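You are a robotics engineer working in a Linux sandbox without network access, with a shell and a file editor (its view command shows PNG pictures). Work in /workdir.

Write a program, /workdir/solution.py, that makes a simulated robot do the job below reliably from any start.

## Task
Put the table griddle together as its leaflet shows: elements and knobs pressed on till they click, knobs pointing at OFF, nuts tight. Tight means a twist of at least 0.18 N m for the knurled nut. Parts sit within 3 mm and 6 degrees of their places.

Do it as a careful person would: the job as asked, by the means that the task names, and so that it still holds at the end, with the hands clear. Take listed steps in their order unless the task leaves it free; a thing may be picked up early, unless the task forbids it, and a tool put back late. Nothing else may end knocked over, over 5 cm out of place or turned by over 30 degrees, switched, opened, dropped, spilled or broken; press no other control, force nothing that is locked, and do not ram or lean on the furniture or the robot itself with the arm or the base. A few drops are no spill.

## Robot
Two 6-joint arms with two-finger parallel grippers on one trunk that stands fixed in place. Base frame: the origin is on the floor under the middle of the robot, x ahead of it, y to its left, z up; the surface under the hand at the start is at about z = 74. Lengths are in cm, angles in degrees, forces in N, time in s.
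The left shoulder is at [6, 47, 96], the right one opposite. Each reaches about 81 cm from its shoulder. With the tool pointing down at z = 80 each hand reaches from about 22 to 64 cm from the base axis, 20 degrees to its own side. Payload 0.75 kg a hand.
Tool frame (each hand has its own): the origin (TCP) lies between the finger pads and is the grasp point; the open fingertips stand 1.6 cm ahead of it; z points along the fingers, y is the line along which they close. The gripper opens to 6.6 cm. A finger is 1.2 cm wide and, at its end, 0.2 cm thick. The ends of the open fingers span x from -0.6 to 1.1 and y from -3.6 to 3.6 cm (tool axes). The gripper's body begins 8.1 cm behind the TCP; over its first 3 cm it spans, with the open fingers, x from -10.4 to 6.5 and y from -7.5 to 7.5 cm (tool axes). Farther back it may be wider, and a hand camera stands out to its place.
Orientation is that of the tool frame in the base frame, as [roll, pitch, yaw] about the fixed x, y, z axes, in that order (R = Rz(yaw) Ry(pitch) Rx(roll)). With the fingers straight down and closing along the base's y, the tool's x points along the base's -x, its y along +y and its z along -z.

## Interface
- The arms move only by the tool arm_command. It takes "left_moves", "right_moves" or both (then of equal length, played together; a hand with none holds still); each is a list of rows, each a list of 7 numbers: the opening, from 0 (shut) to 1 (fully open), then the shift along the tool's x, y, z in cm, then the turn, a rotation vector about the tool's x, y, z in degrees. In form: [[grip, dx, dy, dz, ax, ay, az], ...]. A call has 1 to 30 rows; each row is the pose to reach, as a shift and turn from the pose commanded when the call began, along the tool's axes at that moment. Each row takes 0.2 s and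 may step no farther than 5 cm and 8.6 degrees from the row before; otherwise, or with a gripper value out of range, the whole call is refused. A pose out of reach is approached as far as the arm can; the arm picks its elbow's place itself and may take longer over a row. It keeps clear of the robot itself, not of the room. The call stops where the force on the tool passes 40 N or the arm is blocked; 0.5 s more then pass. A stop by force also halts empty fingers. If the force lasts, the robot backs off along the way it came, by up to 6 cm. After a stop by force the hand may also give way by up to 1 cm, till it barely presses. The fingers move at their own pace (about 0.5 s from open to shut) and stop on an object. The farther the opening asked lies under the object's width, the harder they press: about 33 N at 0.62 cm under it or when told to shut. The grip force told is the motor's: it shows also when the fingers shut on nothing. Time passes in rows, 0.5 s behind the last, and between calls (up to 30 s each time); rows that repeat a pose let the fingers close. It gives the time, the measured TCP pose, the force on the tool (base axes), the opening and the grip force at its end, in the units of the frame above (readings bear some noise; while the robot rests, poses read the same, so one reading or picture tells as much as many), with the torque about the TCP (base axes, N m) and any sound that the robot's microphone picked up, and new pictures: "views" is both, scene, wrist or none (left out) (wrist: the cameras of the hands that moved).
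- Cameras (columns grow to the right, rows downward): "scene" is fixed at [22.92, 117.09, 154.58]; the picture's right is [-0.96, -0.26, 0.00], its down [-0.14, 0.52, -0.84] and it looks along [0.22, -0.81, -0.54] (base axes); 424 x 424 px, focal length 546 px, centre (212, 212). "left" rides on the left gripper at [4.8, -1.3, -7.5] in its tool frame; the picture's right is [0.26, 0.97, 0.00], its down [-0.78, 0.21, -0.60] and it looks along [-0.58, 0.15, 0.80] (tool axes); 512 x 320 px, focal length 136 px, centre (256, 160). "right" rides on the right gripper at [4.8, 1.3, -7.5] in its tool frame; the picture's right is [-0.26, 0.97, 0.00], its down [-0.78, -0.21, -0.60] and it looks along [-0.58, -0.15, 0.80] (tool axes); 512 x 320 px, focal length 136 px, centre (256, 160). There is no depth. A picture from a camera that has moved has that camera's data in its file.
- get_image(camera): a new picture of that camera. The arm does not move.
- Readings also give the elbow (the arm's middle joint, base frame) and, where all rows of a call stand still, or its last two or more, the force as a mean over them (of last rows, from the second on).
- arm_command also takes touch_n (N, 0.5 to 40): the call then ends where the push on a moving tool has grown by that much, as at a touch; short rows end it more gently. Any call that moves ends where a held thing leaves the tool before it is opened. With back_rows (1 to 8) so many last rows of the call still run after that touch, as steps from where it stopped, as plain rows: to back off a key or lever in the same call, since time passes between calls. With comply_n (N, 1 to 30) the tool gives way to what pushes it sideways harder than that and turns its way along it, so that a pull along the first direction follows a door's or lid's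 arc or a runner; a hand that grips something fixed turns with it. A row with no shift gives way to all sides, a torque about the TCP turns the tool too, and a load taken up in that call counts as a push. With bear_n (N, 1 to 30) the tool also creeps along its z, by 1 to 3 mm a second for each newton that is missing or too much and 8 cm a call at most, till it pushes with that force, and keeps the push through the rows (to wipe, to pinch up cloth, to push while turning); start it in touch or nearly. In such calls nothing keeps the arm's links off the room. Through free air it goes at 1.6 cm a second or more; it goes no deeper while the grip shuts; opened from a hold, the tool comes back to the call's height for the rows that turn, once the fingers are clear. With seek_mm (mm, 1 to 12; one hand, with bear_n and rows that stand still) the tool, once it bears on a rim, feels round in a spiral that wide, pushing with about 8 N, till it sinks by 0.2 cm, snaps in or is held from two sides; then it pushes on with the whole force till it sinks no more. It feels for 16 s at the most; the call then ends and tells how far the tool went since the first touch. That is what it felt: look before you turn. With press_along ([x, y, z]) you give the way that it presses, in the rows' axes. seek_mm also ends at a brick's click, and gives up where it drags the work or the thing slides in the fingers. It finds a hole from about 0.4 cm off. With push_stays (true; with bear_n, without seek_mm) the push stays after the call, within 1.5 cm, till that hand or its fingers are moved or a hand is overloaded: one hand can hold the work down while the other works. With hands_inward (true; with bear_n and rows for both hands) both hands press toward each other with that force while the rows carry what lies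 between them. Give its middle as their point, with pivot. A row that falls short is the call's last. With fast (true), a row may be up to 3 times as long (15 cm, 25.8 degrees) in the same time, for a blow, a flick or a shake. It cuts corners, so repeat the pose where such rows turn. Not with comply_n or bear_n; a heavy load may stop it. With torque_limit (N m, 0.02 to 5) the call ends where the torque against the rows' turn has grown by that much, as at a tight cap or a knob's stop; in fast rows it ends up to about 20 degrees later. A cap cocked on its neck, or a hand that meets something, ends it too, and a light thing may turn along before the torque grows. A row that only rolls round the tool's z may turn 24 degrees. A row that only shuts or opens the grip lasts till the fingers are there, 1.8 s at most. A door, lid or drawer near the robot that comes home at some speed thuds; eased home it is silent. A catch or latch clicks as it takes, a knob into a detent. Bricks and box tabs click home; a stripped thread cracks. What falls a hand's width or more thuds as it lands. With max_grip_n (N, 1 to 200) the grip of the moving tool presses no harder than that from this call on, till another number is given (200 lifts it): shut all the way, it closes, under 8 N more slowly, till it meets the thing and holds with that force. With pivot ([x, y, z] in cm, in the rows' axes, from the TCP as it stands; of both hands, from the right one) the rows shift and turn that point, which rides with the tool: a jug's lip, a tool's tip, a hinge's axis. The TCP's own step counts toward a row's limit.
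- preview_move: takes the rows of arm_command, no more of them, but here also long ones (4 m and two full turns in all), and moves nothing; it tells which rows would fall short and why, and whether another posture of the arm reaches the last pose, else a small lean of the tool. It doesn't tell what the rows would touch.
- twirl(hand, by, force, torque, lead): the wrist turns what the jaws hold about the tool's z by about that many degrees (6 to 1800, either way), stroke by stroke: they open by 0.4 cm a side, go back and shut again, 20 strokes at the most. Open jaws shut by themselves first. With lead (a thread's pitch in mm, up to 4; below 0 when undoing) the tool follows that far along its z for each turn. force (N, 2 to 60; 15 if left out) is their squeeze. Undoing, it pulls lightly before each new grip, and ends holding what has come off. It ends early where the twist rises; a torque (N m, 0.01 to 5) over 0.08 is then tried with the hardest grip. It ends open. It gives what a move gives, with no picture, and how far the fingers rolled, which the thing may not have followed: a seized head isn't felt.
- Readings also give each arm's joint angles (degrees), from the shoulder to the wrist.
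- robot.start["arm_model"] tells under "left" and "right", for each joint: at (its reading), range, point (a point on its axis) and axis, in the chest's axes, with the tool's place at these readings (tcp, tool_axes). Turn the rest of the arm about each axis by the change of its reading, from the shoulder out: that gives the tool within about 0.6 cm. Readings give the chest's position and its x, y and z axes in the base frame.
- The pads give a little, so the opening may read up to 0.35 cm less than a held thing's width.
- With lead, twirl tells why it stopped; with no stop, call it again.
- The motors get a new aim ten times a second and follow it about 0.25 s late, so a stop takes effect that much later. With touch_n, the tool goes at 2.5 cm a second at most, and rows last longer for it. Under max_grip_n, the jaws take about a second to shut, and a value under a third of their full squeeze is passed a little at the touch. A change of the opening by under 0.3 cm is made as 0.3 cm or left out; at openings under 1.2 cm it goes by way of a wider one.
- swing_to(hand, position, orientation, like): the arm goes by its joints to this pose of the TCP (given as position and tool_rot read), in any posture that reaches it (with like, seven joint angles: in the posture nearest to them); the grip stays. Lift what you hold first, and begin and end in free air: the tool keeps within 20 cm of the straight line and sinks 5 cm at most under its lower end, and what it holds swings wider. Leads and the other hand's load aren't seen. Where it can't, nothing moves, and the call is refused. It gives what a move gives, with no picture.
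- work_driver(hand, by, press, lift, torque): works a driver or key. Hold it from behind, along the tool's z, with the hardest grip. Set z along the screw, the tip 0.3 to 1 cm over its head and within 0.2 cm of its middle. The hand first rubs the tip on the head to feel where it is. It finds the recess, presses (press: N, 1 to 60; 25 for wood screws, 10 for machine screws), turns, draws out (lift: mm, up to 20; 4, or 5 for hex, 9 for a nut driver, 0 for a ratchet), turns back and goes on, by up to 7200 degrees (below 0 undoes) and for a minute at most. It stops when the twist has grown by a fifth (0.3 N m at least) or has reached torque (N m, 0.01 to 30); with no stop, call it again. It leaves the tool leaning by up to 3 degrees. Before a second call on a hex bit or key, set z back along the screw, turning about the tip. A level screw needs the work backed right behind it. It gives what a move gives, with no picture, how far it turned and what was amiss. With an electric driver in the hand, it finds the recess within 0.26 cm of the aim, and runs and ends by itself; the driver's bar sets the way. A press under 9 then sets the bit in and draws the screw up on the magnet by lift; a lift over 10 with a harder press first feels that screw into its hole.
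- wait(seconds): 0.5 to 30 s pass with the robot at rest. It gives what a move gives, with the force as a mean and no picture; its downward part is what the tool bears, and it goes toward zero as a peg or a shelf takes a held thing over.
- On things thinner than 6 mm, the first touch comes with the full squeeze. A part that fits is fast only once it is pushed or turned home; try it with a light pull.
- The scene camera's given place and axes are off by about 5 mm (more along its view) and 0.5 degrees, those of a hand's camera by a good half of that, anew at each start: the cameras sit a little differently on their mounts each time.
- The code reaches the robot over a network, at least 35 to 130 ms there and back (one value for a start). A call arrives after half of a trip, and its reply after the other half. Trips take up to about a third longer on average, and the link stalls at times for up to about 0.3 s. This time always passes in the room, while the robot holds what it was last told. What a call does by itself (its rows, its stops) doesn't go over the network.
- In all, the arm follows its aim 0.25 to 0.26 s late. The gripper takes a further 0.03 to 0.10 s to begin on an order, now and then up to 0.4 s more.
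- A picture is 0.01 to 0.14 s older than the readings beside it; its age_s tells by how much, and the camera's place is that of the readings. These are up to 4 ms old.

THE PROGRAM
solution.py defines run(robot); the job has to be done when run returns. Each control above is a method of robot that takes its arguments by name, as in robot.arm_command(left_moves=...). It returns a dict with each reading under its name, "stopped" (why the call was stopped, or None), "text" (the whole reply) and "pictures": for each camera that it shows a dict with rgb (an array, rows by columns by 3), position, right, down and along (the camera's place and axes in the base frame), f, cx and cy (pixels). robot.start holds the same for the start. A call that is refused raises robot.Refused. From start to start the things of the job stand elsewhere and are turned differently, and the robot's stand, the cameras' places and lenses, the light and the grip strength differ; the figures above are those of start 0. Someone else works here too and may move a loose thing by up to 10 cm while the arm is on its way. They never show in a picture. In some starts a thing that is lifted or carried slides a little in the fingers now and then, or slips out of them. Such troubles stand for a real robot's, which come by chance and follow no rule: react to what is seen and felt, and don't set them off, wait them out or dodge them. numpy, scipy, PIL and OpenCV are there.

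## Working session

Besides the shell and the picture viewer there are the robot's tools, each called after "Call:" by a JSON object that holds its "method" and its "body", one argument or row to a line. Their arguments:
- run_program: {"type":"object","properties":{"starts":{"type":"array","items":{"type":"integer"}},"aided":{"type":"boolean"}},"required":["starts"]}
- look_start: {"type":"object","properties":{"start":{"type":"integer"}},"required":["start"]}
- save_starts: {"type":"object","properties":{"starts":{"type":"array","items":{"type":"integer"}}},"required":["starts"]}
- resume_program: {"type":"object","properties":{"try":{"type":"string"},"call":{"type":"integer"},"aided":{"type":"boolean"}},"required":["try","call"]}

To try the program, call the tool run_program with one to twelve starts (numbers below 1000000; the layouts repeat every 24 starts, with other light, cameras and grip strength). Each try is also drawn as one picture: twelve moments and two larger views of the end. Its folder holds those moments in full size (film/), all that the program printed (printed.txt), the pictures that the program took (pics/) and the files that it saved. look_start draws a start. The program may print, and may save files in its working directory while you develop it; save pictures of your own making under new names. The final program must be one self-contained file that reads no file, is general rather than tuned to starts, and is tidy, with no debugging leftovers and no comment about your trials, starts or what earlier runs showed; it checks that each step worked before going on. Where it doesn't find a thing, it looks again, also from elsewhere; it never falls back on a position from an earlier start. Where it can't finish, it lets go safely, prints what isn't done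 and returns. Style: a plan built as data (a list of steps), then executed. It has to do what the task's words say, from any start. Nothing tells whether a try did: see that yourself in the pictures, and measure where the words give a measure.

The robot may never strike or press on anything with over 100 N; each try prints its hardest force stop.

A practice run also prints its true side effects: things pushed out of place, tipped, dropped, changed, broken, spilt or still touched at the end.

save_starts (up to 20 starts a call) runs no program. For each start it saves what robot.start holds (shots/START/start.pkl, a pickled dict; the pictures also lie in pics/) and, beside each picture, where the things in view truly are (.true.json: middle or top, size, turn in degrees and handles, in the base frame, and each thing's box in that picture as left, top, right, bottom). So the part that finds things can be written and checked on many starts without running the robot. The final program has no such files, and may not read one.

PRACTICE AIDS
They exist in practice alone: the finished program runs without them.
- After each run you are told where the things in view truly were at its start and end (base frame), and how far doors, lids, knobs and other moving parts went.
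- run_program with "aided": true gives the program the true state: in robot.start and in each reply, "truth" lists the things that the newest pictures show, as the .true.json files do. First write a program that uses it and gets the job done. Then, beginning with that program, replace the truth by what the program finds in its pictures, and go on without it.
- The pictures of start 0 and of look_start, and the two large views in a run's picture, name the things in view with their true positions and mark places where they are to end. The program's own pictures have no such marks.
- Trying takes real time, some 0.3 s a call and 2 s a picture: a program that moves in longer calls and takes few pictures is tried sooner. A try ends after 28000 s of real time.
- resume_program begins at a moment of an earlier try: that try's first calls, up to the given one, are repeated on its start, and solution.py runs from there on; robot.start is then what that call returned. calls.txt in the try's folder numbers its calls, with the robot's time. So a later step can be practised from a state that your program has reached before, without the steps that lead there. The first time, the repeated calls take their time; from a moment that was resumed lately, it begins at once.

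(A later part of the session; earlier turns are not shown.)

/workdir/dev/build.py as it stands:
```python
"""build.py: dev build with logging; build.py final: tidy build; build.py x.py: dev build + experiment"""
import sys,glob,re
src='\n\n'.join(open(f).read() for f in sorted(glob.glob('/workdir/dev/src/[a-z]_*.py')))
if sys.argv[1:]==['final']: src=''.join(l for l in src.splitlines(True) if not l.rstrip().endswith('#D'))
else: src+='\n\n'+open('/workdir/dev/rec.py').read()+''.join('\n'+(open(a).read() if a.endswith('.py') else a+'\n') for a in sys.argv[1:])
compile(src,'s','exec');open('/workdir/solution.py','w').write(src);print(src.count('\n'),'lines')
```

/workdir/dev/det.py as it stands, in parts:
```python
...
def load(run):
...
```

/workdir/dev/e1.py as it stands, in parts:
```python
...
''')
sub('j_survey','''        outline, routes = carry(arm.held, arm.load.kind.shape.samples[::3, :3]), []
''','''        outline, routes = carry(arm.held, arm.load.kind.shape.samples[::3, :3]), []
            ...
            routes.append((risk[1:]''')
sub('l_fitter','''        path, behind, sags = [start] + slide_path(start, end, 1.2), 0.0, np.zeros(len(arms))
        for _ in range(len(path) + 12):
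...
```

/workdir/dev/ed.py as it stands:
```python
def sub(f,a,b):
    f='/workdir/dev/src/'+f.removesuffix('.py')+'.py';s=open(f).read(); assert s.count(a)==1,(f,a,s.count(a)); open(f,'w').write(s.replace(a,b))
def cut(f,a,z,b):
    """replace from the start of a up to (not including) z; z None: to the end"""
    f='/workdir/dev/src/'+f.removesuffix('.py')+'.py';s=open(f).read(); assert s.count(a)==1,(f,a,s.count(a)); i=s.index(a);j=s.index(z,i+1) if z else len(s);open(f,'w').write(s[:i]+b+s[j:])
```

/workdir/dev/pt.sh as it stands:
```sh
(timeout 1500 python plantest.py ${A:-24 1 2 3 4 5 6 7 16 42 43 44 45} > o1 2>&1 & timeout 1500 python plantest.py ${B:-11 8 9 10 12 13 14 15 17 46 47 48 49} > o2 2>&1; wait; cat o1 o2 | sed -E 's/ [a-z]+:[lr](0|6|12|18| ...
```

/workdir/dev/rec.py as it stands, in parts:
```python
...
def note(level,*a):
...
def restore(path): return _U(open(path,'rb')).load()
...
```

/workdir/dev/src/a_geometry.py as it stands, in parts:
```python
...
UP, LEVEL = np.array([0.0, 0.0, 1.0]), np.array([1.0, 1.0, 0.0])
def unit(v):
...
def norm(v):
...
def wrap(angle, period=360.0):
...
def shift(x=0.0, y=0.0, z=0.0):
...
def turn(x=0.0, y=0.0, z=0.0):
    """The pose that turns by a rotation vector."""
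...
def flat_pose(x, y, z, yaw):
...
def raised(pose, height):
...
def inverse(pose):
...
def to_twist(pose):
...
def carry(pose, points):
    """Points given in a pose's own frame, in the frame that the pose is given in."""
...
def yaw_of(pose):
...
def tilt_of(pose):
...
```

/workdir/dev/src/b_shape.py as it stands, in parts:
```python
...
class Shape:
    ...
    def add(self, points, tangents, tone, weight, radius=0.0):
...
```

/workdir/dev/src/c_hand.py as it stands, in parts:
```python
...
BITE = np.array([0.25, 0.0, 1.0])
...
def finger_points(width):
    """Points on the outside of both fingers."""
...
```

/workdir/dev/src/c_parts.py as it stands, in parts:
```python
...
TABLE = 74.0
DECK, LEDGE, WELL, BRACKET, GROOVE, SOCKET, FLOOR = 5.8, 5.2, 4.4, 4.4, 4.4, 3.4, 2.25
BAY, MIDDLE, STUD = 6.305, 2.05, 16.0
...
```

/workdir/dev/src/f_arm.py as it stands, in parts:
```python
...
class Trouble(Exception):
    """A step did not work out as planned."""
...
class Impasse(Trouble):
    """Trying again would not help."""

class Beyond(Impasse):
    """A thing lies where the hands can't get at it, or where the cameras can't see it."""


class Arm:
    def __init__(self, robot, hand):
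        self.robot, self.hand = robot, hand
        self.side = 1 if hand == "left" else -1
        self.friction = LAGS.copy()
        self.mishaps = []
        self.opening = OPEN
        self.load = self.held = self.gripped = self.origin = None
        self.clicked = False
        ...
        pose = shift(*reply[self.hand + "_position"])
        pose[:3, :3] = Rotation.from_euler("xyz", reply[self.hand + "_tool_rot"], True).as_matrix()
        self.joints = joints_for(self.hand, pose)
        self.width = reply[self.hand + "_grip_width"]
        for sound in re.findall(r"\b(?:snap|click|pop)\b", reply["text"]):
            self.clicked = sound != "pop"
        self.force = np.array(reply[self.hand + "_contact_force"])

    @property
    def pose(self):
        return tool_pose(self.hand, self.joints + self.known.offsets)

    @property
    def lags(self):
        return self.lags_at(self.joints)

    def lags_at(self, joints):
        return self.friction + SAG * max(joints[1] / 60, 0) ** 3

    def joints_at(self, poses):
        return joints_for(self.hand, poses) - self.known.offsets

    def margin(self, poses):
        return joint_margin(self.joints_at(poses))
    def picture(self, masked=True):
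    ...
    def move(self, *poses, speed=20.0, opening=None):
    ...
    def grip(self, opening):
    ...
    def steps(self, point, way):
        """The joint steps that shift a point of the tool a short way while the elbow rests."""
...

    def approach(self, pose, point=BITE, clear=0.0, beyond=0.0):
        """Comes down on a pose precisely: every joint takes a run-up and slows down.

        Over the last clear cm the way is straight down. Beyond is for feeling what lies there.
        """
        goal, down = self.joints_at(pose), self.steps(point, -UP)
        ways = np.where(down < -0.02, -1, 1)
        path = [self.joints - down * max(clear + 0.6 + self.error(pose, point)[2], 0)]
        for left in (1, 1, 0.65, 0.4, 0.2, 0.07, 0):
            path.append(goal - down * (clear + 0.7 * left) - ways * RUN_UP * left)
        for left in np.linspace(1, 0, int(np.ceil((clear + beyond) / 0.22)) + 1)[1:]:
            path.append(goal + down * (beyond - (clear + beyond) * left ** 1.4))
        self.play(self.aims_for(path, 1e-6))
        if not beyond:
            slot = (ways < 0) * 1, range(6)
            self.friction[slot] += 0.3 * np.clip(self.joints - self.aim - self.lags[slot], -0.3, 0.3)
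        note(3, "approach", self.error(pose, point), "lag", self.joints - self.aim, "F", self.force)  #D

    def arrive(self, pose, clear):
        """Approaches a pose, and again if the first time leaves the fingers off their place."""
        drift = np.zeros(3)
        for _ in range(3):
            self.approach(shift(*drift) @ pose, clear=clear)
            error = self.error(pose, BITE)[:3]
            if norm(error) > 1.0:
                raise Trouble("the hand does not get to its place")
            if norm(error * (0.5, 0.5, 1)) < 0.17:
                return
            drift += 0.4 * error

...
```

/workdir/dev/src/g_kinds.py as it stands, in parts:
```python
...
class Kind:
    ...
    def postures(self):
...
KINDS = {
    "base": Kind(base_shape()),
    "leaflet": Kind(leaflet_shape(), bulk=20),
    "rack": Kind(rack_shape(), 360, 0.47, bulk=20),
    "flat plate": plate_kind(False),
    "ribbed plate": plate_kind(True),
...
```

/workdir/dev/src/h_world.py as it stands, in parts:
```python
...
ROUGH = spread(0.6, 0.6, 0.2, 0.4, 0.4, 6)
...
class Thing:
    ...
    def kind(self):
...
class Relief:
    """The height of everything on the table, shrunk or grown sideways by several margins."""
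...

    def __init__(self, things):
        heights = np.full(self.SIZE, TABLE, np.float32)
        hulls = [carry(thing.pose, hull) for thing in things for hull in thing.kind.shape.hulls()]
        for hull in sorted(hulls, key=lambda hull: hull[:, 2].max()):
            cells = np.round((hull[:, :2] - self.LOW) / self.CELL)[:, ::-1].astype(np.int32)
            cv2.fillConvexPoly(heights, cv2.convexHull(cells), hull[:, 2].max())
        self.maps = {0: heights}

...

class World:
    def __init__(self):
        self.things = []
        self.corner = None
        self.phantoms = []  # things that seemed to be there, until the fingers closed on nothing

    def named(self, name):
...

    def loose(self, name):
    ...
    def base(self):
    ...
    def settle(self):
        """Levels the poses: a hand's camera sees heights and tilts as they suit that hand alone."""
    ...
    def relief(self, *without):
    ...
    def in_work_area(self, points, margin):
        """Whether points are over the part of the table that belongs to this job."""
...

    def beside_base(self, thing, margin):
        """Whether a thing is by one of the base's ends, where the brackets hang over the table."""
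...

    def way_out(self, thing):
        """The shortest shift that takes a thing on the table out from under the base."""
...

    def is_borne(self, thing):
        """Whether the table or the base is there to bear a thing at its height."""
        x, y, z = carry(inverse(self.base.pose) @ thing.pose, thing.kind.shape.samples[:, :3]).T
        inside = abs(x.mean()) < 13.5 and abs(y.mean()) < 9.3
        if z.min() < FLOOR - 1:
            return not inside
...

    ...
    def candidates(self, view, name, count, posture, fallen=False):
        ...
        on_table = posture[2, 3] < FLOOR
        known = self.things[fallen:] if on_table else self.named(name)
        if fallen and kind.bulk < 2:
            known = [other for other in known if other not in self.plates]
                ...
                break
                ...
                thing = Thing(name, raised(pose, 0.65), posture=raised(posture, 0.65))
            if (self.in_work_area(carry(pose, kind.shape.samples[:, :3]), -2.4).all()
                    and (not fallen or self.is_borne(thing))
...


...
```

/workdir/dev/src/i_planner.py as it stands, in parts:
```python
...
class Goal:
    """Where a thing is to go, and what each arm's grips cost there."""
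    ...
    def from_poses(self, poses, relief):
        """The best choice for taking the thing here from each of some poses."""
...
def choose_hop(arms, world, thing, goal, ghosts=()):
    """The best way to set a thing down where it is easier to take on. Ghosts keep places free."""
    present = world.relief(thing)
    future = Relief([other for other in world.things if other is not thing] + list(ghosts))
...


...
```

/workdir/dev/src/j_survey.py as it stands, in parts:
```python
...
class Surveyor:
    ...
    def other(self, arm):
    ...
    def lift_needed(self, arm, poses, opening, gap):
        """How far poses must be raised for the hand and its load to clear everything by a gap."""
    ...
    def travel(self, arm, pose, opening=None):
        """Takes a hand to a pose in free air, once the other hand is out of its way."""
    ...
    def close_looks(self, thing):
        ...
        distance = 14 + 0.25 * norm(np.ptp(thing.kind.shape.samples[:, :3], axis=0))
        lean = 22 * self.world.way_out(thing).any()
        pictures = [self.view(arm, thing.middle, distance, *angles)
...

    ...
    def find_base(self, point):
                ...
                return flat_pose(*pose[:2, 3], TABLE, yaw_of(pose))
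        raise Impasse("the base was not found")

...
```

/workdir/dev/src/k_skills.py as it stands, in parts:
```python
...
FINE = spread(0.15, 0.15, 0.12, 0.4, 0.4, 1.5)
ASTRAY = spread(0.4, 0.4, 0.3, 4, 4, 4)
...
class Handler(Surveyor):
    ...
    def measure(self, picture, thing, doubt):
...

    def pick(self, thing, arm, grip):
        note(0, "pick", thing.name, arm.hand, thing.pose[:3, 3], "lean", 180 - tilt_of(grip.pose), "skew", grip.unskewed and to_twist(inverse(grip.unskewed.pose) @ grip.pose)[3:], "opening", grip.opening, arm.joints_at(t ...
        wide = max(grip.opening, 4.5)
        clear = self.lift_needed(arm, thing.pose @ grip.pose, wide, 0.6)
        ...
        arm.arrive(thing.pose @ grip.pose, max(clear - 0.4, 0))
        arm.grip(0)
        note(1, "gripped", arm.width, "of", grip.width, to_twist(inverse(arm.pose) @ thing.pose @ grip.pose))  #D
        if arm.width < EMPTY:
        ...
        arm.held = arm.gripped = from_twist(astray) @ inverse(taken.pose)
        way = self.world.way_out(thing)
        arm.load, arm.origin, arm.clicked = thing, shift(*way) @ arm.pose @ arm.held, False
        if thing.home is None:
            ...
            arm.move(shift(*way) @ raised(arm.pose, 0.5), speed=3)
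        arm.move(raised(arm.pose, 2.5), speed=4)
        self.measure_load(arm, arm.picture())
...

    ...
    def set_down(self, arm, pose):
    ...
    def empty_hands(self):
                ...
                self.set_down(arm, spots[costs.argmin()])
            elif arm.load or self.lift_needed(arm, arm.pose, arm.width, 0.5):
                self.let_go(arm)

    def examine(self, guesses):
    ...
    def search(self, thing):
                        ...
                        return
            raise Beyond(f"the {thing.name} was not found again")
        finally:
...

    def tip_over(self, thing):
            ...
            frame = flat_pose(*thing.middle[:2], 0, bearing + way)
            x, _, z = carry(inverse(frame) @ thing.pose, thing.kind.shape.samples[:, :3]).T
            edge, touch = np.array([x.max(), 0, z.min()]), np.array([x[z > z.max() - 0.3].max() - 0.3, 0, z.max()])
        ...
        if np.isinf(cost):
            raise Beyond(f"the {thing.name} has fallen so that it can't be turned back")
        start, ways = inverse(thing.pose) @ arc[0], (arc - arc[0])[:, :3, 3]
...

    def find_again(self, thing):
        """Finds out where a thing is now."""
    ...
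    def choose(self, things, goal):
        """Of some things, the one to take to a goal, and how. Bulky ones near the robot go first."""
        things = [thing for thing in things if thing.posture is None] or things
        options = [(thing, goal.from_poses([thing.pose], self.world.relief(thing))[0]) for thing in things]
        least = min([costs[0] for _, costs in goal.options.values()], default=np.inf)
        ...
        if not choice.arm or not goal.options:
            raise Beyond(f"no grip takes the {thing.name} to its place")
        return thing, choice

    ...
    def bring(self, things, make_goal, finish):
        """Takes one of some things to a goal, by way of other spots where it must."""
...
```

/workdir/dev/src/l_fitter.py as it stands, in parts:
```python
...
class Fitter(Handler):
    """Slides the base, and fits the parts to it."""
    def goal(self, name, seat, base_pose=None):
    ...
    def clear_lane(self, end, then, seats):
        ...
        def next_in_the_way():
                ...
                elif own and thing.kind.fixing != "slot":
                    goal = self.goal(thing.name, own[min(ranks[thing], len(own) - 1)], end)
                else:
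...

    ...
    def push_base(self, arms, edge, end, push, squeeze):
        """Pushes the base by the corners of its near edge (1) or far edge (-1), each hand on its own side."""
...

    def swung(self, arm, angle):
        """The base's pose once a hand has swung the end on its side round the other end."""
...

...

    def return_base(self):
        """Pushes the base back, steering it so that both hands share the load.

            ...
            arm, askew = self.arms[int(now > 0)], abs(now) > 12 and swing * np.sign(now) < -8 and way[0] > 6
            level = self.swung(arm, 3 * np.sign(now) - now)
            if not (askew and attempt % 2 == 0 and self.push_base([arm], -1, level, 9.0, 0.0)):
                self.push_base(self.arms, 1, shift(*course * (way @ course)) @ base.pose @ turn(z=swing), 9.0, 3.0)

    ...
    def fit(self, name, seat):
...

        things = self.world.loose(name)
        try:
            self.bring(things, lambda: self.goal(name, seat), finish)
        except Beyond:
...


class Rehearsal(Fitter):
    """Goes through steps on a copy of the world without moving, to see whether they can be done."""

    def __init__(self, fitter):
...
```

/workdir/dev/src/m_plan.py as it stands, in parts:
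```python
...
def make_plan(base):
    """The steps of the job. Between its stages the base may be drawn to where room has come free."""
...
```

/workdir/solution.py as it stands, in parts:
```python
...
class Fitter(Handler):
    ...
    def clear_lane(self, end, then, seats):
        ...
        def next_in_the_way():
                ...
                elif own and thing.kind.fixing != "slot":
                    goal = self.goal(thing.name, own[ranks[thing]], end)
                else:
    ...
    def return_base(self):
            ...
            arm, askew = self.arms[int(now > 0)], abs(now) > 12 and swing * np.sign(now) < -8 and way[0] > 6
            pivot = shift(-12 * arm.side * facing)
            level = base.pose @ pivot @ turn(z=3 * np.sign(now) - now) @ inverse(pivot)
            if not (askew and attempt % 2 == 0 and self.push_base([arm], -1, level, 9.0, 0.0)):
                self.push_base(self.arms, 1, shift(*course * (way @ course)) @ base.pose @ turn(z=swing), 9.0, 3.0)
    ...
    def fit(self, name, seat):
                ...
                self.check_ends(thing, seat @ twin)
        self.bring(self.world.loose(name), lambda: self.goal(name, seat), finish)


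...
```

```bash
cd /workdir/dev; cat > e.py <<'E'
from ed import *
sub('h_world','''        known = self.things[fallen:] if on_table else self.named(name)
''','''        known = [other for other in self.things[fallen:] if other.seat is None] if on_table else self.named(name)
''')
E
python e.py; cat > x_under.py <<'E'
_fit=Fitter.fit;_did=set()
def _under(self,name,seat):
    w=self.world;base=w.base;rng=np.random.default_rng(int(abs(w.corner[1,3])*1000)+len(_did))
    if name in ('flat plate','side handle','knurled nut','knob') and name not in _did:
        _did.add(name);w.settle();arm=self.arms[0];start=base.resting_pose;f=np.sign(start[1,0])
        x={'flat plate':22.3,'side handle':18,'knurled nut':17,'knob':17.5}[name]
        spot=start@flat_pose(f*x,MIDDLE+f*rng.uniform(-1,2)+f*4*(name in('flat plate','side handle')),0,rng.uniform(-10,10)+(90*f if 'plate' in name else 0))
        note(0,'BENCH under',name,spot[:3,3])
        try:
            self.push_base([arm],1,self.swung(arm,-20),9,0)
            things=w.loose(name)
            try: self.bring(things,lambda:Goal(self.arms,KINDS[name],spot,w.relief(),[0] if name!='knob' else None),lambda a,t:self.set_down(a,spot@t))
            except Trouble as e: note(0,'BENCH not set',e)
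            for _ in range(2):
                if abs(wrap(yaw_of(start)-yaw_of(base.pose)))>3:
                    near=min(things,key=lambda t:norm((t.pose-spot)[:3,3]));w.things.remove(near)
                    self.push_base([arm],-1,self.swung(arm,wrap(yaw_of(start)-yaw_of(base.pose))),9,0);w.things.append(near)
            note(0,'BENCH set',to_twist(inverse(start)@base.pose),carry(inverse(base.pose),near.middle))
            if norm((near.pose-spot)[:3,3])<3:
                near.pose=shift(-2,3,4)@near.pose;near.posture=None
                with suppress(Beyond): self.find_again(near)
        except Trouble as e: note(0,'BENCH trouble',e)
    _fit(self,name,seat)
Fitter.fit=_under
E
python t3b.py | head -2; A="4 42" B="11" sh pt.sh 2>&1 | tail -5; python build.py x_under.py
```

```text
040_start91 960 (967, 969, 973) knob [(0.48, 40.1, 12.8, 79.5, 0), (0.32, 45.8, -10.5, 81.0, 0), (0.3, 41.4, -2.2, 80.9, 0), (0.29, 34.6, 10.5, 79.5, 0)] 5
[0. 0. 0.] True [-17.18   1.26   5.48]
 1 4 (52,10,-92) cpu 21 picks 31 BASE2(39,3,-65) heati:r36 BASE2(34,-6,-90) knurl:l30->(37,-8^) BASE2(55,3,-80) 
 1 42 (56,1,-90) cpu 25 picks 32 knob:r30->(70,-26) BASE2(44,0,-65) ceram:r30->(33,-12) heati:r30 BASE2(39,-9,-90) flat:l36 lock:l30->(38,-12^) side:r30 knob:r30 BASE2(57,-1,-78) 
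 1 11 (58,6,-88) cpu 23 picks 33 BASE2(44,4,-110) BASE2(39,-9,-90) flat:l36 side:l36s->(41,-15^) knurl:l30->(46,15) knurl:l36->(39,-10^) greas:r30s->(40,-16^) BASE2(61,1,-76) 
3072 lines
```

Call:
{"method": "run_program", "body": {
  "starts": [91,94,95,97],
  "aided": true
}}

```text
start 91: the program ran to its end; ended at 2491 s after 1452 calls; force stops 2, the hardest at 41 N; side effects: tg pin block was pushed out of place; picture: runs/041_start91/film.png
truly, at the start (base frame, cm): griddle base middle [57.1, 5.5, 77.5], turned -92.0 degrees; long splash guard middle [50.4, -30.3, 77.7], turned 2.0 degrees; grease cup middle [33.2, -9.9, 75.4], turned -91.0 degrees; ceramic rest middle [66.6, -18.1, 74.6], turned -20.0 degrees; ribbed plate middle [39.7, 31.8, 75.3], turned -92.0 degrees; lock pin middle [30.3, 30.2, 75.5], turned 56.0 degrees; side handle middle [36.7, 44.1, 74.7], turned -113.0 degrees; short splash guard middle [42.8, -33.7, 77.7], turned 2.0 degrees; ceramic rest middle [58.6, -22.8, 74.6], turned 129.0 degrees; flat plate middle [55.6, 33.1, 75.3], turned -96.0 degrees; lock pin middle [41.0, -4.5, 75.5], turned -17.0 degrees; side handle middle [50.6, 44.3, 74.7], turned -92.0 degrees; short splash guard middle [58.2, -33.3, 77.7], turned 2.0 degrees; heating element middle [37.3, -20.1, 74.7], turned -93.0 degrees; knurled nut middle [61.2, 45.4, 74.6], turned 83.0 degrees; heating element middle [49.3, -20.3, 74.7], turned -91.0 degrees
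truly, at the end (base frame, cm): griddle base middle [51.2, -8.5, 77.5], turned -141.0 degrees; long splash guard middle [50.4, -30.3, 77.7], turned 2.0 degrees; grease cup middle [67.7, 34.4, 75.4], turned -35.0 degrees; ribbed plate middle [57.3, -6.1, 80.5], turned -141.0 degrees; lock pin middle [60.7, -10.4, 79.7], turned -85.0 degrees; side handle middle [64.8, 0.0, 79.1], turned 39.0 degrees; short splash guard middle [42.8, -33.7, 77.7], turned 2.0 degrees; flat plate middle [47.5, -14.0, 80.5], turned -141.0 degrees; lock pin middle [51.0, -18.2, 79.7], turned 12.0 degrees; side handle middle [40.0, -20.0, 79.1], turned -141.0 degrees; short splash guard middle [58.2, -33.3, 77.7], turned 2.0 degrees; knurled nut middle [61.2, 45.4, 74.6], turned 83.0 degrees; knurled nut middle [72.4, 39.3, 74.6], turned 81.0 degrees; control knob middle [66.5, 27.4, 75.2], turned -24.0 degrees; control knob middle [32.2, 21.7, 75.2], turned 148.0 degrees; control knob middle [66.6, 44.3, 75.2], turned -83.0 degrees
Trying again: the lock pin is not seen where it should be
Trying again: something lies at the spot that was chosen
Trying again: something lies at the spot that was chosen
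Trying again: something lies at the spot that was chosen
Trying again: something lies at the spot that was chosen
Trying again: something lies at the spot that was chosen
Trying again: something lies at the spot that was chosen
Trying again: something lies at the spot that was chosen
Trying again: something lies at the spot that was chosen
Trying again: something lies at the spot that was chosen
Trying again: something lies at the spot that was chosen
Trying again: something lies at the spot that was chosen
Trying again: something lies at the spot that was chosen
Trying again: the flat plate is not seen where it should be
Trying again: the arm stopped (stopped in row 4 (left hand): the force on the tool passed its limit at 40 N (the readings are from after the stop); the commanded pose is now the measured one)
Trying again: the arm stopped (stopped in row 1 (left hand): the force on the tool passed its limit at 41 N (the readings are from after the stop); the commanded pose is now the measured one)
Trying again: something lies at the spot that was chosen
Stopped, because no grip takes the knurled nut to its place. Not done: fit a knurled nut; fit a knurled nut; fit a short guard; fit a short guard; fit a long guard; fit a grease cup; fit a knob; fit a knob; fit a knob; push the base back; put the pin block back

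start 94: the program ran to its end; ended at 1206 s after 706 calls; force stops 4, the hardest at 46 N; side effects: tg pin block was pushed out of place; picture: runs/041_start94/film.png
truly, at the start (base frame, cm): griddle base middle [52.1, 0.7, 77.5], turned -96.0 degrees; long splash guard middle [42.0, -37.8, 77.7], turned -1.0 degrees; grease cup middle [33.9, -14.3, 75.4], turned 158.0 degrees; ceramic rest middle [71.4, -22.0, 74.6], turned 102.0 degrees; ribbed plate middle [33.4, 28.2, 75.3], turned -88.0 degrees; lock pin middle [35.8, 4.5, 75.5], turned -140.0 degrees; side handle middle [31.4, 39.7, 74.7], turned -97.0 degrees; short splash guard middle [34.3, -40.9, 77.7], turned -1.0 degrees; ceramic rest middle [60.7, -26.6, 74.6], turned -86.0 degrees; flat plate middle [50.0, 28.1, 75.3], turned -96.0 degrees; lock pin middle [26.3, -18.1, 75.5], turned -13.0 degrees; side handle middle [46.1, 38.5, 74.7], turned -90.0 degrees; short splash guard middle [49.7, -41.1, 77.7], turned -1.0 degrees; heating element middle [32.4, -29.1, 74.7], turned -97.0 degrees; knurled nut middle [54.9, 39.7, 74.6], turned 159.0 degrees; heating element middle [51.0, -28.1, 74.7], turned -103.0 degrees
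truly, at the end (base frame, cm): griddle base middle [37.8, -5.4, 77.5], turned -76.0 degrees; long splash guard middle [42.0, -37.8, 77.7], turned -1.0 degrees; grease cup middle [62.3, -40.1, 75.4], turned 57.0 degrees; ceramic rest middle [37.8, -11.8, 76.8], turned 104.0 degrees; ribbed plate middle [38.3, 1.2, 80.5], turned -76.0 degrees; lock pin middle [37.9, 17.5, 75.5], turned -166.0 degrees; side handle middle [31.4, 39.7, 74.7], turned -97.0 degrees; short splash guard middle [34.3, -40.9, 77.7], turned -1.0 degrees; flat plate middle [35.0, 27.4, 75.3], turned -171.0 degrees; lock pin middle [26.3, -18.1, 75.5], turned -13.0 degrees; side handle middle [50.5, 37.5, 74.7], turned -85.0 degrees; short splash guard middle [49.7, -41.1, 77.7], turned -1.0 degrees; heating element middle [40.7, -11.2, 78.1], turned -76.0 degrees; knurled nut middle [56.4, 39.9, 74.6], turned 170.0 degrees; knurled nut middle [71.8, 33.2, 74.6], turned 155.0 degrees; control knob middle [32.5, 17.1, 75.2], turned -50.0 degrees
Trying again: something lies at the spot that was chosen
Trying again: something lies at the spot that was chosen
Trying again: something lies at the spot that was chosen
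Trying again: something lies at the spot that was chosen
Trying again: something lies at the spot that was chosen
Trying again: something lies at the spot that was chosen
Trying again: something lies at the spot that was chosen
Trying again: something lies at the spot that was chosen
Trying again: something lies at the spot that was chosen
Trying again: the arm stopped (stopped in row 13 (left hand): the force on the tool passed its limit at 42 N (the readings are from after the stop); the commanded pose is now the measured one)
Trying again: the arm stopped (stopped in row 6 (left hand): the force on the tool passed its limit at 40 N (the readings are from after the stop); the commanded pose is now the measured one)
Trying again: the arm stopped (stopped in row 8 (left hand): the force on the tool passed its limit at 44 N (the readings are from after the stop); the commanded pose is now the measured one)
Stopped, because cannot access local variable 'near' where it is not associated with a value. Not done: fit a flat plate; fit a lock pin; fit a lock pin; fit a side handle; fit a side handle; fit a knurled nut; fit a knurled nut; fit a short guard; fit a short guard; fit a long guard; fit a grease cup; fit a knob; fit a knob; fit a knob; push the base back; put the pin block back

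start 95: the program ran to its end; ended at 2222 s after 1217 calls; force stops 0; side effects: tg pin block was pushed out of place; tg knob0 is still touched; picture: runs/041_start95/film.png
truly, at the start (base frame, cm): griddle base middle [53.4, -1.3, 77.5], turned -90.0 degrees; long splash guard middle [45.5, -36.5, 77.7], turned 6.0 degrees; grease cup middle [38.5, -4.3, 75.4], turned -20.0 degrees; ceramic rest middle [70.2, -28.6, 74.6], turned 103.0 degrees; ribbed plate middle [32.4, 27.4, 75.3], turned -91.0 degrees; lock pin middle [40.4, -9.8, 75.5], turned 163.0 degrees; side handle middle [32.3, 40.0, 74.7], turned -95.0 degrees; short splash guard middle [38.2, -40.5, 77.7], turned 6.0 degrees; ceramic rest middle [52.9, -24.6, 74.6], turned -152.0 degrees; flat plate middle [48.7, 26.0, 75.3], turned -106.0 degrees; lock pin middle [35.8, 2.2, 75.5], turned 156.0 degrees; side handle middle [64.0, 37.7, 74.7], turned -69.0 degrees; short splash guard middle [53.5, -38.9, 77.7], turned 6.0 degrees; heating element middle [30.2, -25.9, 74.7], turned 4.0 degrees; knurled nut middle [54.1, 39.0, 74.6], turned -121.0 degrees; heating element middle [42.7, -25.9, 74.7], turned -95.0 degrees
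truly, at the end (base frame, cm): griddle base middle [41.5, 3.1, 77.5], turned -90.0 degrees; long splash guard middle [45.5, -36.5, 77.7], turned 6.0 degrees; grease cup middle [60.1, -28.0, 75.4], turned -3.0 degrees; ribbed plate middle [43.6, 9.4, 80.5], turned -90.0 degrees; lock pin middle [49.1, -3.2, 79.7], turned -110.0 degrees; side handle middle [43.6, -12.8, 79.1], turned -90.0 degrees; short splash guard middle [38.2, -40.5, 77.7], turned 6.0 degrees; flat plate middle [43.5, -3.2, 80.5], turned -90.0 degrees; lock pin middle [49.1, 9.4, 79.7], turned 117.0 degrees; side handle middle [43.5, 19.1, 79.1], turned -89.0 degrees; short splash guard middle [53.5, -38.9, 77.7], turned 6.0 degrees; knurled nut middle [43.4, 19.1, 80.4], turned 171.0 degrees; knurled nut middle [43.7, -12.9, 80.4], turned -135.0 degrees; control knob middle [60.7, 29.6, 75.2], turned 39.0 degrees; control knob middle [26.3, -35.3, 75.2], turned -62.0 degrees; bun top middle [31.5, -48.6, 75.6], turned 90.0 degrees
Trying again: the flat plate is not seen where it should be
Trying again: the fingers missed the side handle
Trying again: the side handle is not seen where it should be
Stopped, because no grip takes the short guard to its place. Not done: fit a short guard; fit a short guard; fit a long guard; fit a grease cup; fit a knob; fit a knob; fit a knob; push the base back; put the pin block back

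start 97: the program ran to its end; ended at 691 s after 414 calls; force stops 0; side effects: tg pin block was pushed out of place; picture: runs/041_start97/film.png
truly, at the start (base frame, cm): griddle base middle [54.1, 1.5, 77.5], turned 92.0 degrees; long splash guard middle [46.4, -37.5, 77.7], turned 0.0 degrees; grease cup middle [39.4, -8.8, 75.4], turned 108.0 degrees; ceramic rest middle [69.2, -37.9, 74.6], turned -3.0 degrees; ribbed plate middle [33.0, 26.5, 75.3], turned -94.0 degrees; lock pin middle [30.8, -18.2, 75.5], turned 145.0 degrees; side handle middle [34.2, 37.8, 74.7], turned 84.0 degrees; short splash guard middle [38.7, -40.6, 77.7], turned 0.0 degrees; ceramic rest middle [63.3, -28.2, 74.6], turned -63.0 degrees; flat plate middle [47.9, 27.7, 75.3], turned -90.0 degrees; lock pin middle [28.3, 16.5, 75.5], turned 101.0 degrees; side handle middle [47.2, 40.6, 74.7], turned -84.0 degrees; short splash guard middle [54.1, -40.7, 77.7], turned 0.0 degrees; heating element middle [31.6, -27.1, 74.7], turned -84.0 degrees; knurled nut middle [55.6, 37.9, 74.6], turned -85.0 degrees; heating element middle [50.4, -27.8, 74.7], turned -55.0 degrees
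truly, at the end (base frame, cm): griddle base middle [39.4, -3.7, 77.5], turned 117.0 degrees; long splash guard middle [46.4, -37.5, 77.7], turned 0.0 degrees; grease cup middle [59.4, 25.6, 75.4], turned 130.0 degrees; ceramic rest middle [38.0, 2.6, 76.8], turned 117.0 degrees; ribbed plate middle [40.3, -10.2, 80.5], turned 117.0 degrees; lock pin middle [30.8, -18.2, 75.5], turned 145.0 degrees; side handle middle [34.2, 37.8, 74.7], turned 84.0 degrees; short splash guard middle [38.7, -40.6, 77.7], turned 0.0 degrees; flat plate middle [47.9, 27.7, 75.3], turned -90.0 degrees; lock pin middle [28.3, 16.5, 75.5], turned 101.0 degrees; side handle middle [47.2, 40.6, 74.7], turned -84.0 degrees; short splash guard middle [54.1, -40.7, 77.7], turned 0.0 degrees; knurled nut middle [55.6, 37.9, 74.6], turned -85.0 degrees; heating element middle [35.3, 1.4, 78.1], turned 117.0 degrees; knurled nut middle [64.6, 33.8, 74.6], turned 49.0 degrees; control knob middle [58.4, 33.0, 75.2], turned 163.0 degrees
Stopped, because cannot access local variable 'near' where it is not associated with a value. Not done: fit a flat plate; fit a lock pin; fit a lock pin; fit a side handle; fit a side handle; fit a knurled nut; fit a knurled nut; fit a short guard; fit a short guard; fit a long guard; fit a grease cup; fit a knob; fit a knob; fit a knob; push the base back; put the pin block back
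```

```bash
cd /workdir/dev; python build.py; for r in 91 94 95 97; do echo == $r; grep -h "BENCH\|UNCOVER\|base moved\|FOUND\|WAY OUT\|second look\|knocked\|TIP" ../runs/041_start$r/log.txt | tr -s ' ' | cut -c1-140; done
```

```text
3047 lines
== 91
0 [152 239s] FOUND lock pin [ 34.11 -12.7 74.69] 89.96 
0 [262 421s] base moved [39.3 3.1 74.08] -89.95
0 [387 641s] base moved [43.74 3.08 74.05] -60.27
0 [467 777s] base moved [39.13 -4.44 74.11] -89.64
0 [490 818s] BENCH under flat plate [37.71 17.91 74. ]
0 [514 860s] base moved [43.72 -4.67 74.06] -107.56
0 [555 926s] FOUND flat plate [55.19 32.97 73.97] 0.1 
0 [603 1008s] FOUND flat plate [55.21 32.52 73.98] 0.12 
0 [649 1086s] FOUND flat plate [55.17 32.12 73.97] 0.11 
0 [694 1164s] FOUND flat plate [55.14 32.07 73.95] 0.14 
0 [742 1247s] FOUND flat plate [55.03 31.67 73.97] 0.12 
0 [786 1323s] FOUND flat plate [54.73 31.72 73.96] 0.12 
0 [834 1403s] FOUND flat plate [54.6 31.24 73.97] 0.11 
0 [882 1486s] FOUND flat plate [54.65 30.76 73.96] 0.14 
0 [929 1565s] FOUND flat plate [54.6 30.55 73.98] 0.13 
0 [974 1646s] FOUND flat plate [54.65 30.29 73.97] 0.14 
0 [1022 1728s] FOUND flat plate [54.53 29.97 73.96] 0.11 
0 [1041 1766s] BENCH not set it did not work in several tries
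0 [1041 1766s] BENCH set [ 0.31 4.48 0. 0. 0. -17.92] [-20.42 -12.89 4.19]
0 [1073 1814s] FOUND flat plate [54.49 29.52 74.01] 0.01 
1 [1111 1889s] second look False [-0.26 0.14 0.97]
1 [1121 1912s] second look True [-0.2 0.2 1.19]
0 [1150 1963s] BENCH under side handle [47.68 12.92 74. ]
0 [1178 2013s] base moved [47.99 -6.21 74.03] -125.46
0 [1221 2081s] FOUND side handle [36.4 44.6 74.05] 0.08 
0 [1270 2164s] FOUND side handle [36.41 44.59 74.04] 0.05 
0 [1310 2237s] FOUND side handle [32.47 41.03 74.08] 0.15 
0 [1334 2280s] BENCH set [ 0.12 4.51 0. 0. 0. -17.77] [-15.55 -11.79 0.84]
0 [1344 2300s] FOUND side handle [47.51 13.29 74.04] 0.05 
0 [1350 2312s] WAY OUT [1. 0. 0.]
1 [1362 2332s] second look True [-0.08 0.08 1.71]
0 [1429 2450s] BENCH under knurled nut [58.1 7.36 74. ]
0 [1452 2491s] base moved [51.26 -7.96 73.99] -140.74
0 [1452 2491s] BENCH not set no grip takes the knurled nut to its place
0 [1452 2491s] BENCH set [ -0.56 3.59 0. 0. 0. -15.09] [-46.4 -23.84 0.72]
== 94
0 [232 370s] base moved [36.87 -6.01 74.17] -75.37
0 [368 608s] BENCH under flat plate [28.76 14.96 74. ]
0 [394 653s] base moved [37.2 -5.82 74.19] -76.68
0 [429 714s] FOUND flat plate [49.92 27.68 73.99] 0.04 
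0 [470 791s] FOUND flat plate [49.77 27.59 74. ] 0.06 
0 [516 869s] FOUND flat plate [49.84 27.63 74. ] 0.04 
0 [574 970s] FOUND flat plate [33.25 27.9 73.96] 0.06 
0 [615 1046s] FOUND flat plate [32.99 27.77 73.97] 0.05 
0 [658 1124s] FOUND flat plate [32.95 27.52 73.96] 0.06 
0 [696 1190s] BENCH not set it did not work in several tries
 note(0,'BENCH set',to_twist(inverse(start)@base.pose),carry(inverse(base.pose),near.middle))
== 95
0 [243 396s] base moved [37.06 -2.91 73.85] -80.04
0 [379 634s] BENCH under flat plate [30.69 18.67 74. ]
0 [411 687s] base moved [41.64 -2.28 73.96] -97.55
0 [556 914s] BENCH not set the flat plate was not found again
0 [579 961s] base moved [38.68 -0.81 73.96] -83.11
0 [592 988s] base moved [38.4 -0.67 73.93] -81.74
0 [592 988s] BENCH set [-1.92 1.62 -0.07 0.11 -0.08 -1.63] [-20.76 -4.47 0.86]
0 [600 1003s] FOUND flat plate [30.78 20.41 73.95] 0.07 
0 [606 1016s] WAY OUT [0. 4. 0.]
0 [667 1123s] BENCH under side handle [32.44 16.59 74. ]
0 [701 1179s] base moved [42.89 -0.14 74. ] -98.79
0 [748 1259s] base moved [39.93 1.45 73.97] -84.57
0 [748 1259s] BENCH set [-1.95 2. -0.03 0.3 0.04 -2.71] [-15.78 -6.11 0.85]
0 [758 1282s] FOUND side handle [31.97 17.04 74.03] 0.09 
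0 [819 1414s] FOUND side handle [31.32 16.68 73.96] 0.09 
0 [826 1435s] WAY OUT [-1.73 1. 0. ]
0 [969 1704s] FOUND side handle [41.19 -5.38 79.72] 0.04 
0 [997 1760s] BENCH under knurled nut [39.11 18.28 74. ]
0 [1023 1805s] base moved [44.22 1.51 74.03] -101.11
0 [1023 1805s] BENCH not set no grip takes the knurled nut to its place
0 [1040 1840s] base moved [42.36 2.64 74.05] -91.08
0 [1052 1866s] base moved [42.13 2.73 74.01] -90.05
0 [1052 1866s] BENCH set [-1.25 2.22 0.01 0.28 -0.26 -4.94] [-19.16 20.42 0.68]
== 97
0 [261 413s] base moved [38.25 -4.27 73.92] 119.44
0 [386 642s] BENCH under flat plate [21.45 11.92 74. ]
0 [414 691s] base moved [38.78 -3.72 73.9 ] 116.58
0 [414 691s] BENCH not set no grip takes the flat plate to its place
 note(0,'BENCH set',to_twist(inverse(start)@base.pose),carry(inverse(base.pose),near.middle))
```

```bash
cd /workdir/dev; cat > e.py <<'E'
from ed import *
cut('f_arm','class Beyond(','class Arm:','')
for a in ('f"the {thing.name} was not found again"','f"the {thing.name} has fallen so','f"no grip takes'): sub('k_skills','raise Beyond('+a,'raise Impasse('+a)
cut('l_fitter','    def swung(','    def return_base(','')
sub('l_fitter','''            level = self.swung(arm, 3 * np.sign(now) - now)
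''','''            pivot = shift(-12 * arm.side * facing)
            level = base.pose @ pivot @ turn(z=3 * np.sign(now) - now) @ inverse(pivot)
''')
sub('l_fitter','own[min(ranks[thing], len(own) - 1)]','own[ranks[thing]]')
cut('l_fitter','''
        things = self.world.loose(name)
''','\n\nclass Rehearsal','''        self.bring(self.world.loose(name), lambda: self.goal(name, seat), finish)
''')
cut('h_world','    def beside_base(','    def is_borne(','''    def way_out(self, points):
        """The shortest shift that takes some points near the table out from under the base."""
        lengths = range(10 if points[:, 2].min() < TABLE + FLOOR - 0.4 else 1)
        ways = [length * turn(z=angle)[:3, 0] for length in lengths for angle in range(0, 360, 30)]
        return ways[np.argmax(Relief([self.base]).depth(np.array([shift(*way) for way in ways]), points, 0.25) < 1)]

    def surroundings(self, thing):
        """What the fingers have to keep clear of to grip a thing."""
        others = [other for other in self.things if other is not thing]
        return Undercut(others) if self.way_out(thing.points).any() else Relief(others)

''')
sub('h_world','''        x, y, z = carry(inverse(self.base.pose) @ thing.pose, thing.kind.shape.samples[:, :3]).T
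''','''        x, y, z = carry(inverse(self.base.pose), thing.points).T
''')
sub('h_world','''    @property
    def middle(self):
        return carry(self.pose, self.kind.shape.samples[:, :3].mean(axis=0))
''','''    @property
    def points(self):
        return carry(self.pose, self.kind.shape.samples[:, :3])

    @property
    def middle(self):
        return carry(self.pose, self.kind.shape.samples[:, :3].mean(axis=0))
''')
sub('h_world','self.in_work_area(carry(pose, kind.shape.samples[:, :3]), -2.4)','self.in_work_area(thing.points, -2.4)')
cut('h_world','    def __init__(self, things):\n        heights','class World:','''    def __init__(self, things, below=np.inf):
        heights = np.full(self.SIZE, TABLE, np.float32)
        hulls = [carry(thing.pose, hull) for thing in things for hull in thing.kind.shape.hulls()]
        for hull in sorted((hull for hull in hulls if hull[:, 2].min() < below), key=lambda hull: hull[:, 2].max()):
            cells = np.round((hull[:, :2] - self.LOW) / self.CELL)[:, ::-1].astype(np.int32)
            cv2.fillConvexPoly(heights, cv2.convexHull(cells), hull[:, 2].max())
        self.maps = {0: heights}

    def heights(self, points, margin):
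        if margin not in self.maps:
            size = 2 * round(abs(margin) / self.CELL) + 1
            disc = cv2.getStructuringElement(cv2.MORPH_ELLIPSE, (size, size))
            self.maps[margin] = (cv2.dilate if margin > 0 else cv2.erode)(self.maps[0], disc)
        cells = np.round((points[..., :2] - self.LOW) / self.CELL).astype(int)
        cells = np.clip(cells, 0, np.array(self.SIZE) - 1)
        return self.maps[margin][cells[..., 0], cells[..., 1]]

    def depth(self, poses, points, margin):
        """How far the lowest of some points, carried by each pose, lies under the relief."""
        points = carry(poses, points)
        return (self.heights(points, margin) - points[..., 2]).max(axis=-1)


class Undercut(Relief):
    """A relief that leaves the room under the base's brackets free."""
    CEILING = TABLE + 3.7

    def __init__(self, things):
        super().__init__(things)
        self.lower = Relief(things, self.CEILING)

    def heights(self, points, margin):
        return np.where(points[..., 2] < self.CEILING - margin, self.lower.heights(points, margin),
                        super().heights(points, max(margin, 0)))


''')
sub('j_survey','self.world.way_out(thing).any()','self.world.way_out(thing.points).any()')
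sub('i_planner','present = world.relief(thing)','present = world.surroundings(thing)')
sub('k_skills','goal.from_poses([thing.pose], self.world.relief(thing))','goal.from_poses([thing.pose], self.world.surroundings(thing))')
sub('k_skills','x, _, z = carry(inverse(frame) @ thing.pose, thing.kind.shape.samples[:, :3]).T','x, _, z = carry(inverse(frame), thing.points).T')
sub('f_arm','''    def approach(self, pose, point=BITE, clear=0.0, beyond=0.0):''','''    def approach(self, pose, point=BITE, clear=0.0, beyond=0.0, up=UP):''')
sub('f_arm','''        Over the last clear cm the way is straight down. Beyond''','''        Over the last clear cm the way is straight, against up. Beyond''')
sub('f_arm','self.joints_at(pose), self.steps(point, -UP)','self.joints_at(pose), self.steps(point, -up)')
sub('f_arm','def arrive(self, pose, clear):','def arrive(self, pose, clear, up=UP):')
sub('f_arm','self.approach(shift(*drift) @ pose, clear=clear)','self.approach(shift(*drift) @ pose, clear=clear, up=up)')
cut('k_skills','        wide = max(grip.opening, 4.5)','        arm.grip(0)\n','''        wide, axis = max(grip.opening, 4.5), (thing.pose @ grip.pose)[:3, 2]
        up = axis / axis[2] if self.world.way_out(thing.points).any() else UP
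        clear = min(self.lift_needed(arm, thing.pose @ grip.pose, wide, 0.6), np.inf if up is UP else 5.5)
        self.travel(arm, shift(*(clear + 3) * up) @ thing.pose @ grip.pose, wide)
        self.measure(arm.picture(), thing, ASTRAY if thing.posture is None and thing.kind.fixing != "slot" else ROUGH)
        arm.mishaps.append(thing.pose @ grip.pose)
        if arm.margin(thing.pose @ grip.pose) < 0:
            raise Trouble(f"the {thing.name} is out of this grip's reach")
        arm.approach(shift(*clear * up) @ thing.pose @ grip.pose)
        self.measure(arm.picture(), thing, FINE)
        arm.opening = grip.opening
        arm.arrive(thing.pose @ grip.pose, max(clear - 0.4, 0), up)
''')
sub('k_skills','''    def pick(self, thing, arm, grip):
''','''    def draw_out(self, arm):
        """Takes the fingers, and what they hold, sideways out from under the base's bracket."""
        points = [finger_points(arm.width)] + ([carry(arm.held, arm.load.kind.shape.samples[:, :3])] if arm.load else [])
        way = self.world.way_out(carry(arm.pose, np.vstack(points)))
        if way.any():
            note(0, "WAY OUT", way)  #D
            arm.move(shift(*way + 0.5 * unit(way)) @ raised(arm.pose, 0.4), speed=3)

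    def pick(self, thing, arm, grip):
        """Grips a thing from above, or along the fingers where it lies under a bracket, and lifts it."""
''')
cut('k_skills','        way = self.world.way_out(thing)\n','        arm.move(raised(arm.pose, 2.5), speed=4)','''        arm.load, arm.origin, arm.clicked = thing, arm.pose @ arm.held if up is UP else None, False
        if thing.home is None:
            thing.home = thing.resting_pose
        thing.seat = thing.posture = None
        if up is not UP:
            self.draw_out(arm)
''')
sub('k_skills','''            elif arm.load or self.lift_needed(arm, arm.pose, arm.width, 0.5):
''','''            elif arm.load or self.lift_needed(arm, arm.pose, arm.width, 0.5):
                self.draw_out(arm)
''')
E
python e.py; cat > t10.py <<'E'
from lib import *
LOGLEVEL=0
rng=np.random.default_rng(1)
for run,st,name,r in (('040_start93',20,'knob',1.7),('040_start96',20,'knob',1.7),('040_start96',14,'knurled nut',1.25),('040_start96',12,'side handle',3),('040_start96',10,'lock pin',1),('040_start96',8,'ribbed plate',7)):
    F=restore(f'/workdir/runs/{run}/state_{st}.pkl')[0];W=F.world;W.settle();th=W.loose(name)[0]
    seat=[a for _,_,a in make_plan(W.base) if a and a[0]==name][0][1];goal=F.goal(name,seat);out=[]
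    for k in range(10):
        x=14.3+r+k*0.35;th.posture=th.kind.postures()[name=='lock pin']
        th.pose=W.base.pose@flat_pose(-x,rng.uniform(-3,7),0,rng.uniform(0,360))@th.posture
        try: c=F.choose([th],goal)[1];out.append('%.1f:%d/%d'%(x,c.cost,180-tilt_of(th.pose@c.grip.pose)))
        except Impasse: out.append('%.1f:--'%x)
    print(run,name,round(yaw_of(W.base.pose)),*out)
E
time python t10.py
```

```text
choose 0.04 [(inf, None), (inf, None)]
choose 0.04 [(inf, None), (inf, None)]
choose 0.04 [(inf, None), (inf, None)]
choose 0.04 [(inf, None), (10.0, 'left')]
choose 0.04 [(inf, None), (inf, None)]
choose 0.04 [(inf, None), (14.7, 'left')]
choose 0.04 [(inf, None), (13.1, 'left')]
choose 0.04 [(inf, None), (13.3, 'left')]
choose 0.04 [(inf, None), (15.0, 'left')]
choose 0.04 [(inf, None), (8.9, 'left')]
040_start93 knob -75 16.0:-- 16.4:-- 16.7:-- 17.1:10/24 17.4:-- 17.8:14/24 18.1:13/36 18.4:13/30 18.8:14/12 19.1:8/18
choose 0.06 [(inf, None), (inf, None)]
choose 0.06 [(inf, None), (inf, None)]
choose 0.06 [(inf, None), (16.6, 'left')]
choose 0.06 [(inf, None), (inf, None)]
choose 0.06 [(inf, None), (15.2, 'left')]
choose 0.06 [(inf, None), (18.7, 'left')]
choose 0.06 [(14.9, 'left'), (13.5, 'left')]
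choose 0.06 [(inf, None), (14.9, 'left')]
choose 0.06 [(inf, None), (10.5, 'left')]
choose 0.06 [(12.6, 'left'), (12.5, 'left')]
040_start96 knob -90 16.0:-- 16.4:-- 16.7:16/42 17.1:-- 17.4:15/30 17.8:18/42 18.1:13/42 18.4:14/30 18.8:10/6 19.1:12/24
choose 0.04 [(inf, None), (inf, None)]
choose 0.04 [(inf, None), (inf, None)]
choose 0.04 [(inf, None), (18.1, 'left')]
choose 0.04 [(inf, None), (inf, None)]
choose 0.04 [(inf, None), (11.8, 'left')]
choose 0.04 [(inf, None), (18.0, 'left')]
choose 0.04 [(inf, None), (9.4, 'left')]
choose 0.04 [(inf, None), (8.6, 'left')]
choose 0.04 [(inf, None), (8.1, 'left')]
choose 0.04 [(inf, None), (6.8, 'left')]
040_start96 knurled nut -90 15.6:-- 15.9:-- 16.2:18/42 16.6:-- 16.9:11/30 17.3:17/42 17.6:9/30 18.0:8/24 18.4:8/18 18.7:6/24
choose 0.08 [(inf, None), (23.6, 'left')]
choose 0.08 [(3.1, 'left')]
choose 0.08 [(2.9, 'left')]
choose 0.08 [(7.0, 'left'), (11.9, 'left')]
choose 0.08 [(6.8, 'left'), (12.3, 'left')]
choose 0.08 [(4.2, 'left')]
choose 0.08 [(inf, None), (14.1, 'left')]
choose 0.08 [(10.0, 'left'), (14.7, 'left')]
choose 0.08 [(6.8, 'left'), (10.5, 'left')]
choose 0.08 [(2.8, 'left')]
040_start96 side handle -90 17.3:23/30 17.7:3/12 18.0:2/12 18.4:6/0 18.7:6/0 19.1:4/12 19.4:14/0 19.8:10/0 20.1:6/0 20.4:2/11
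choose 0.4 [(inf, None), (inf, None)]
choose 0.4 [(inf, None), (inf, None)]
choose 0.4 [(inf, None), (19.7, 'left')]
choose 0.4 [(inf, None), (25.2, 'left')]
choose 0.4 [(inf, None), (inf, None)]
choose 0.4 [(inf, None), (24.2, 'left')]
choose 0.4 [(inf, None), (13.2, 'left')]
choose 0.4 [(9.1, 'left'), (14.7, 'left')]
choose 0.4 [(inf, None), (12.7, 'left')]
choose 0.4 [(inf, None), (22.3, 'left')]
040_start96 lock pin -90 15.3:-- 15.7:-- 16.0:19/36 16.4:25/42 16.7:-- 17.1:24/36 17.4:13/42 17.8:9/48 18.1:12/18 18.4:22/24
choose 0.06 [(1.4, 'left')]
choose 0.06 [(0.8, 'left')]
choose 0.06 [(inf, None), (10.8, 'left')]
choose 0.06 [(inf, None), (20.8, 'left')]
choose 0.06 [(inf, None), (20.5, 'left')]
choose 0.06 [(3.0, 'left')]
choose 0.06 [(inf, None), (14.6, 'left')]
choose 0.06 [(5.0, 'left')]
choose 0.06 [(0.5, 'left')]
choose 0.06 [(0.7, 'left')]
040_start96 ribbed plate -90 21.3:1/0 21.7:0/6 22.0:10/18 22.4:20/18 22.7:20/35 23.1:3/18 23.4:14/0 23.8:4/18 24.1:0/6 24.4:0/6
real	0m19.023s
user	0m17.701s
sys	0m1.178s
```

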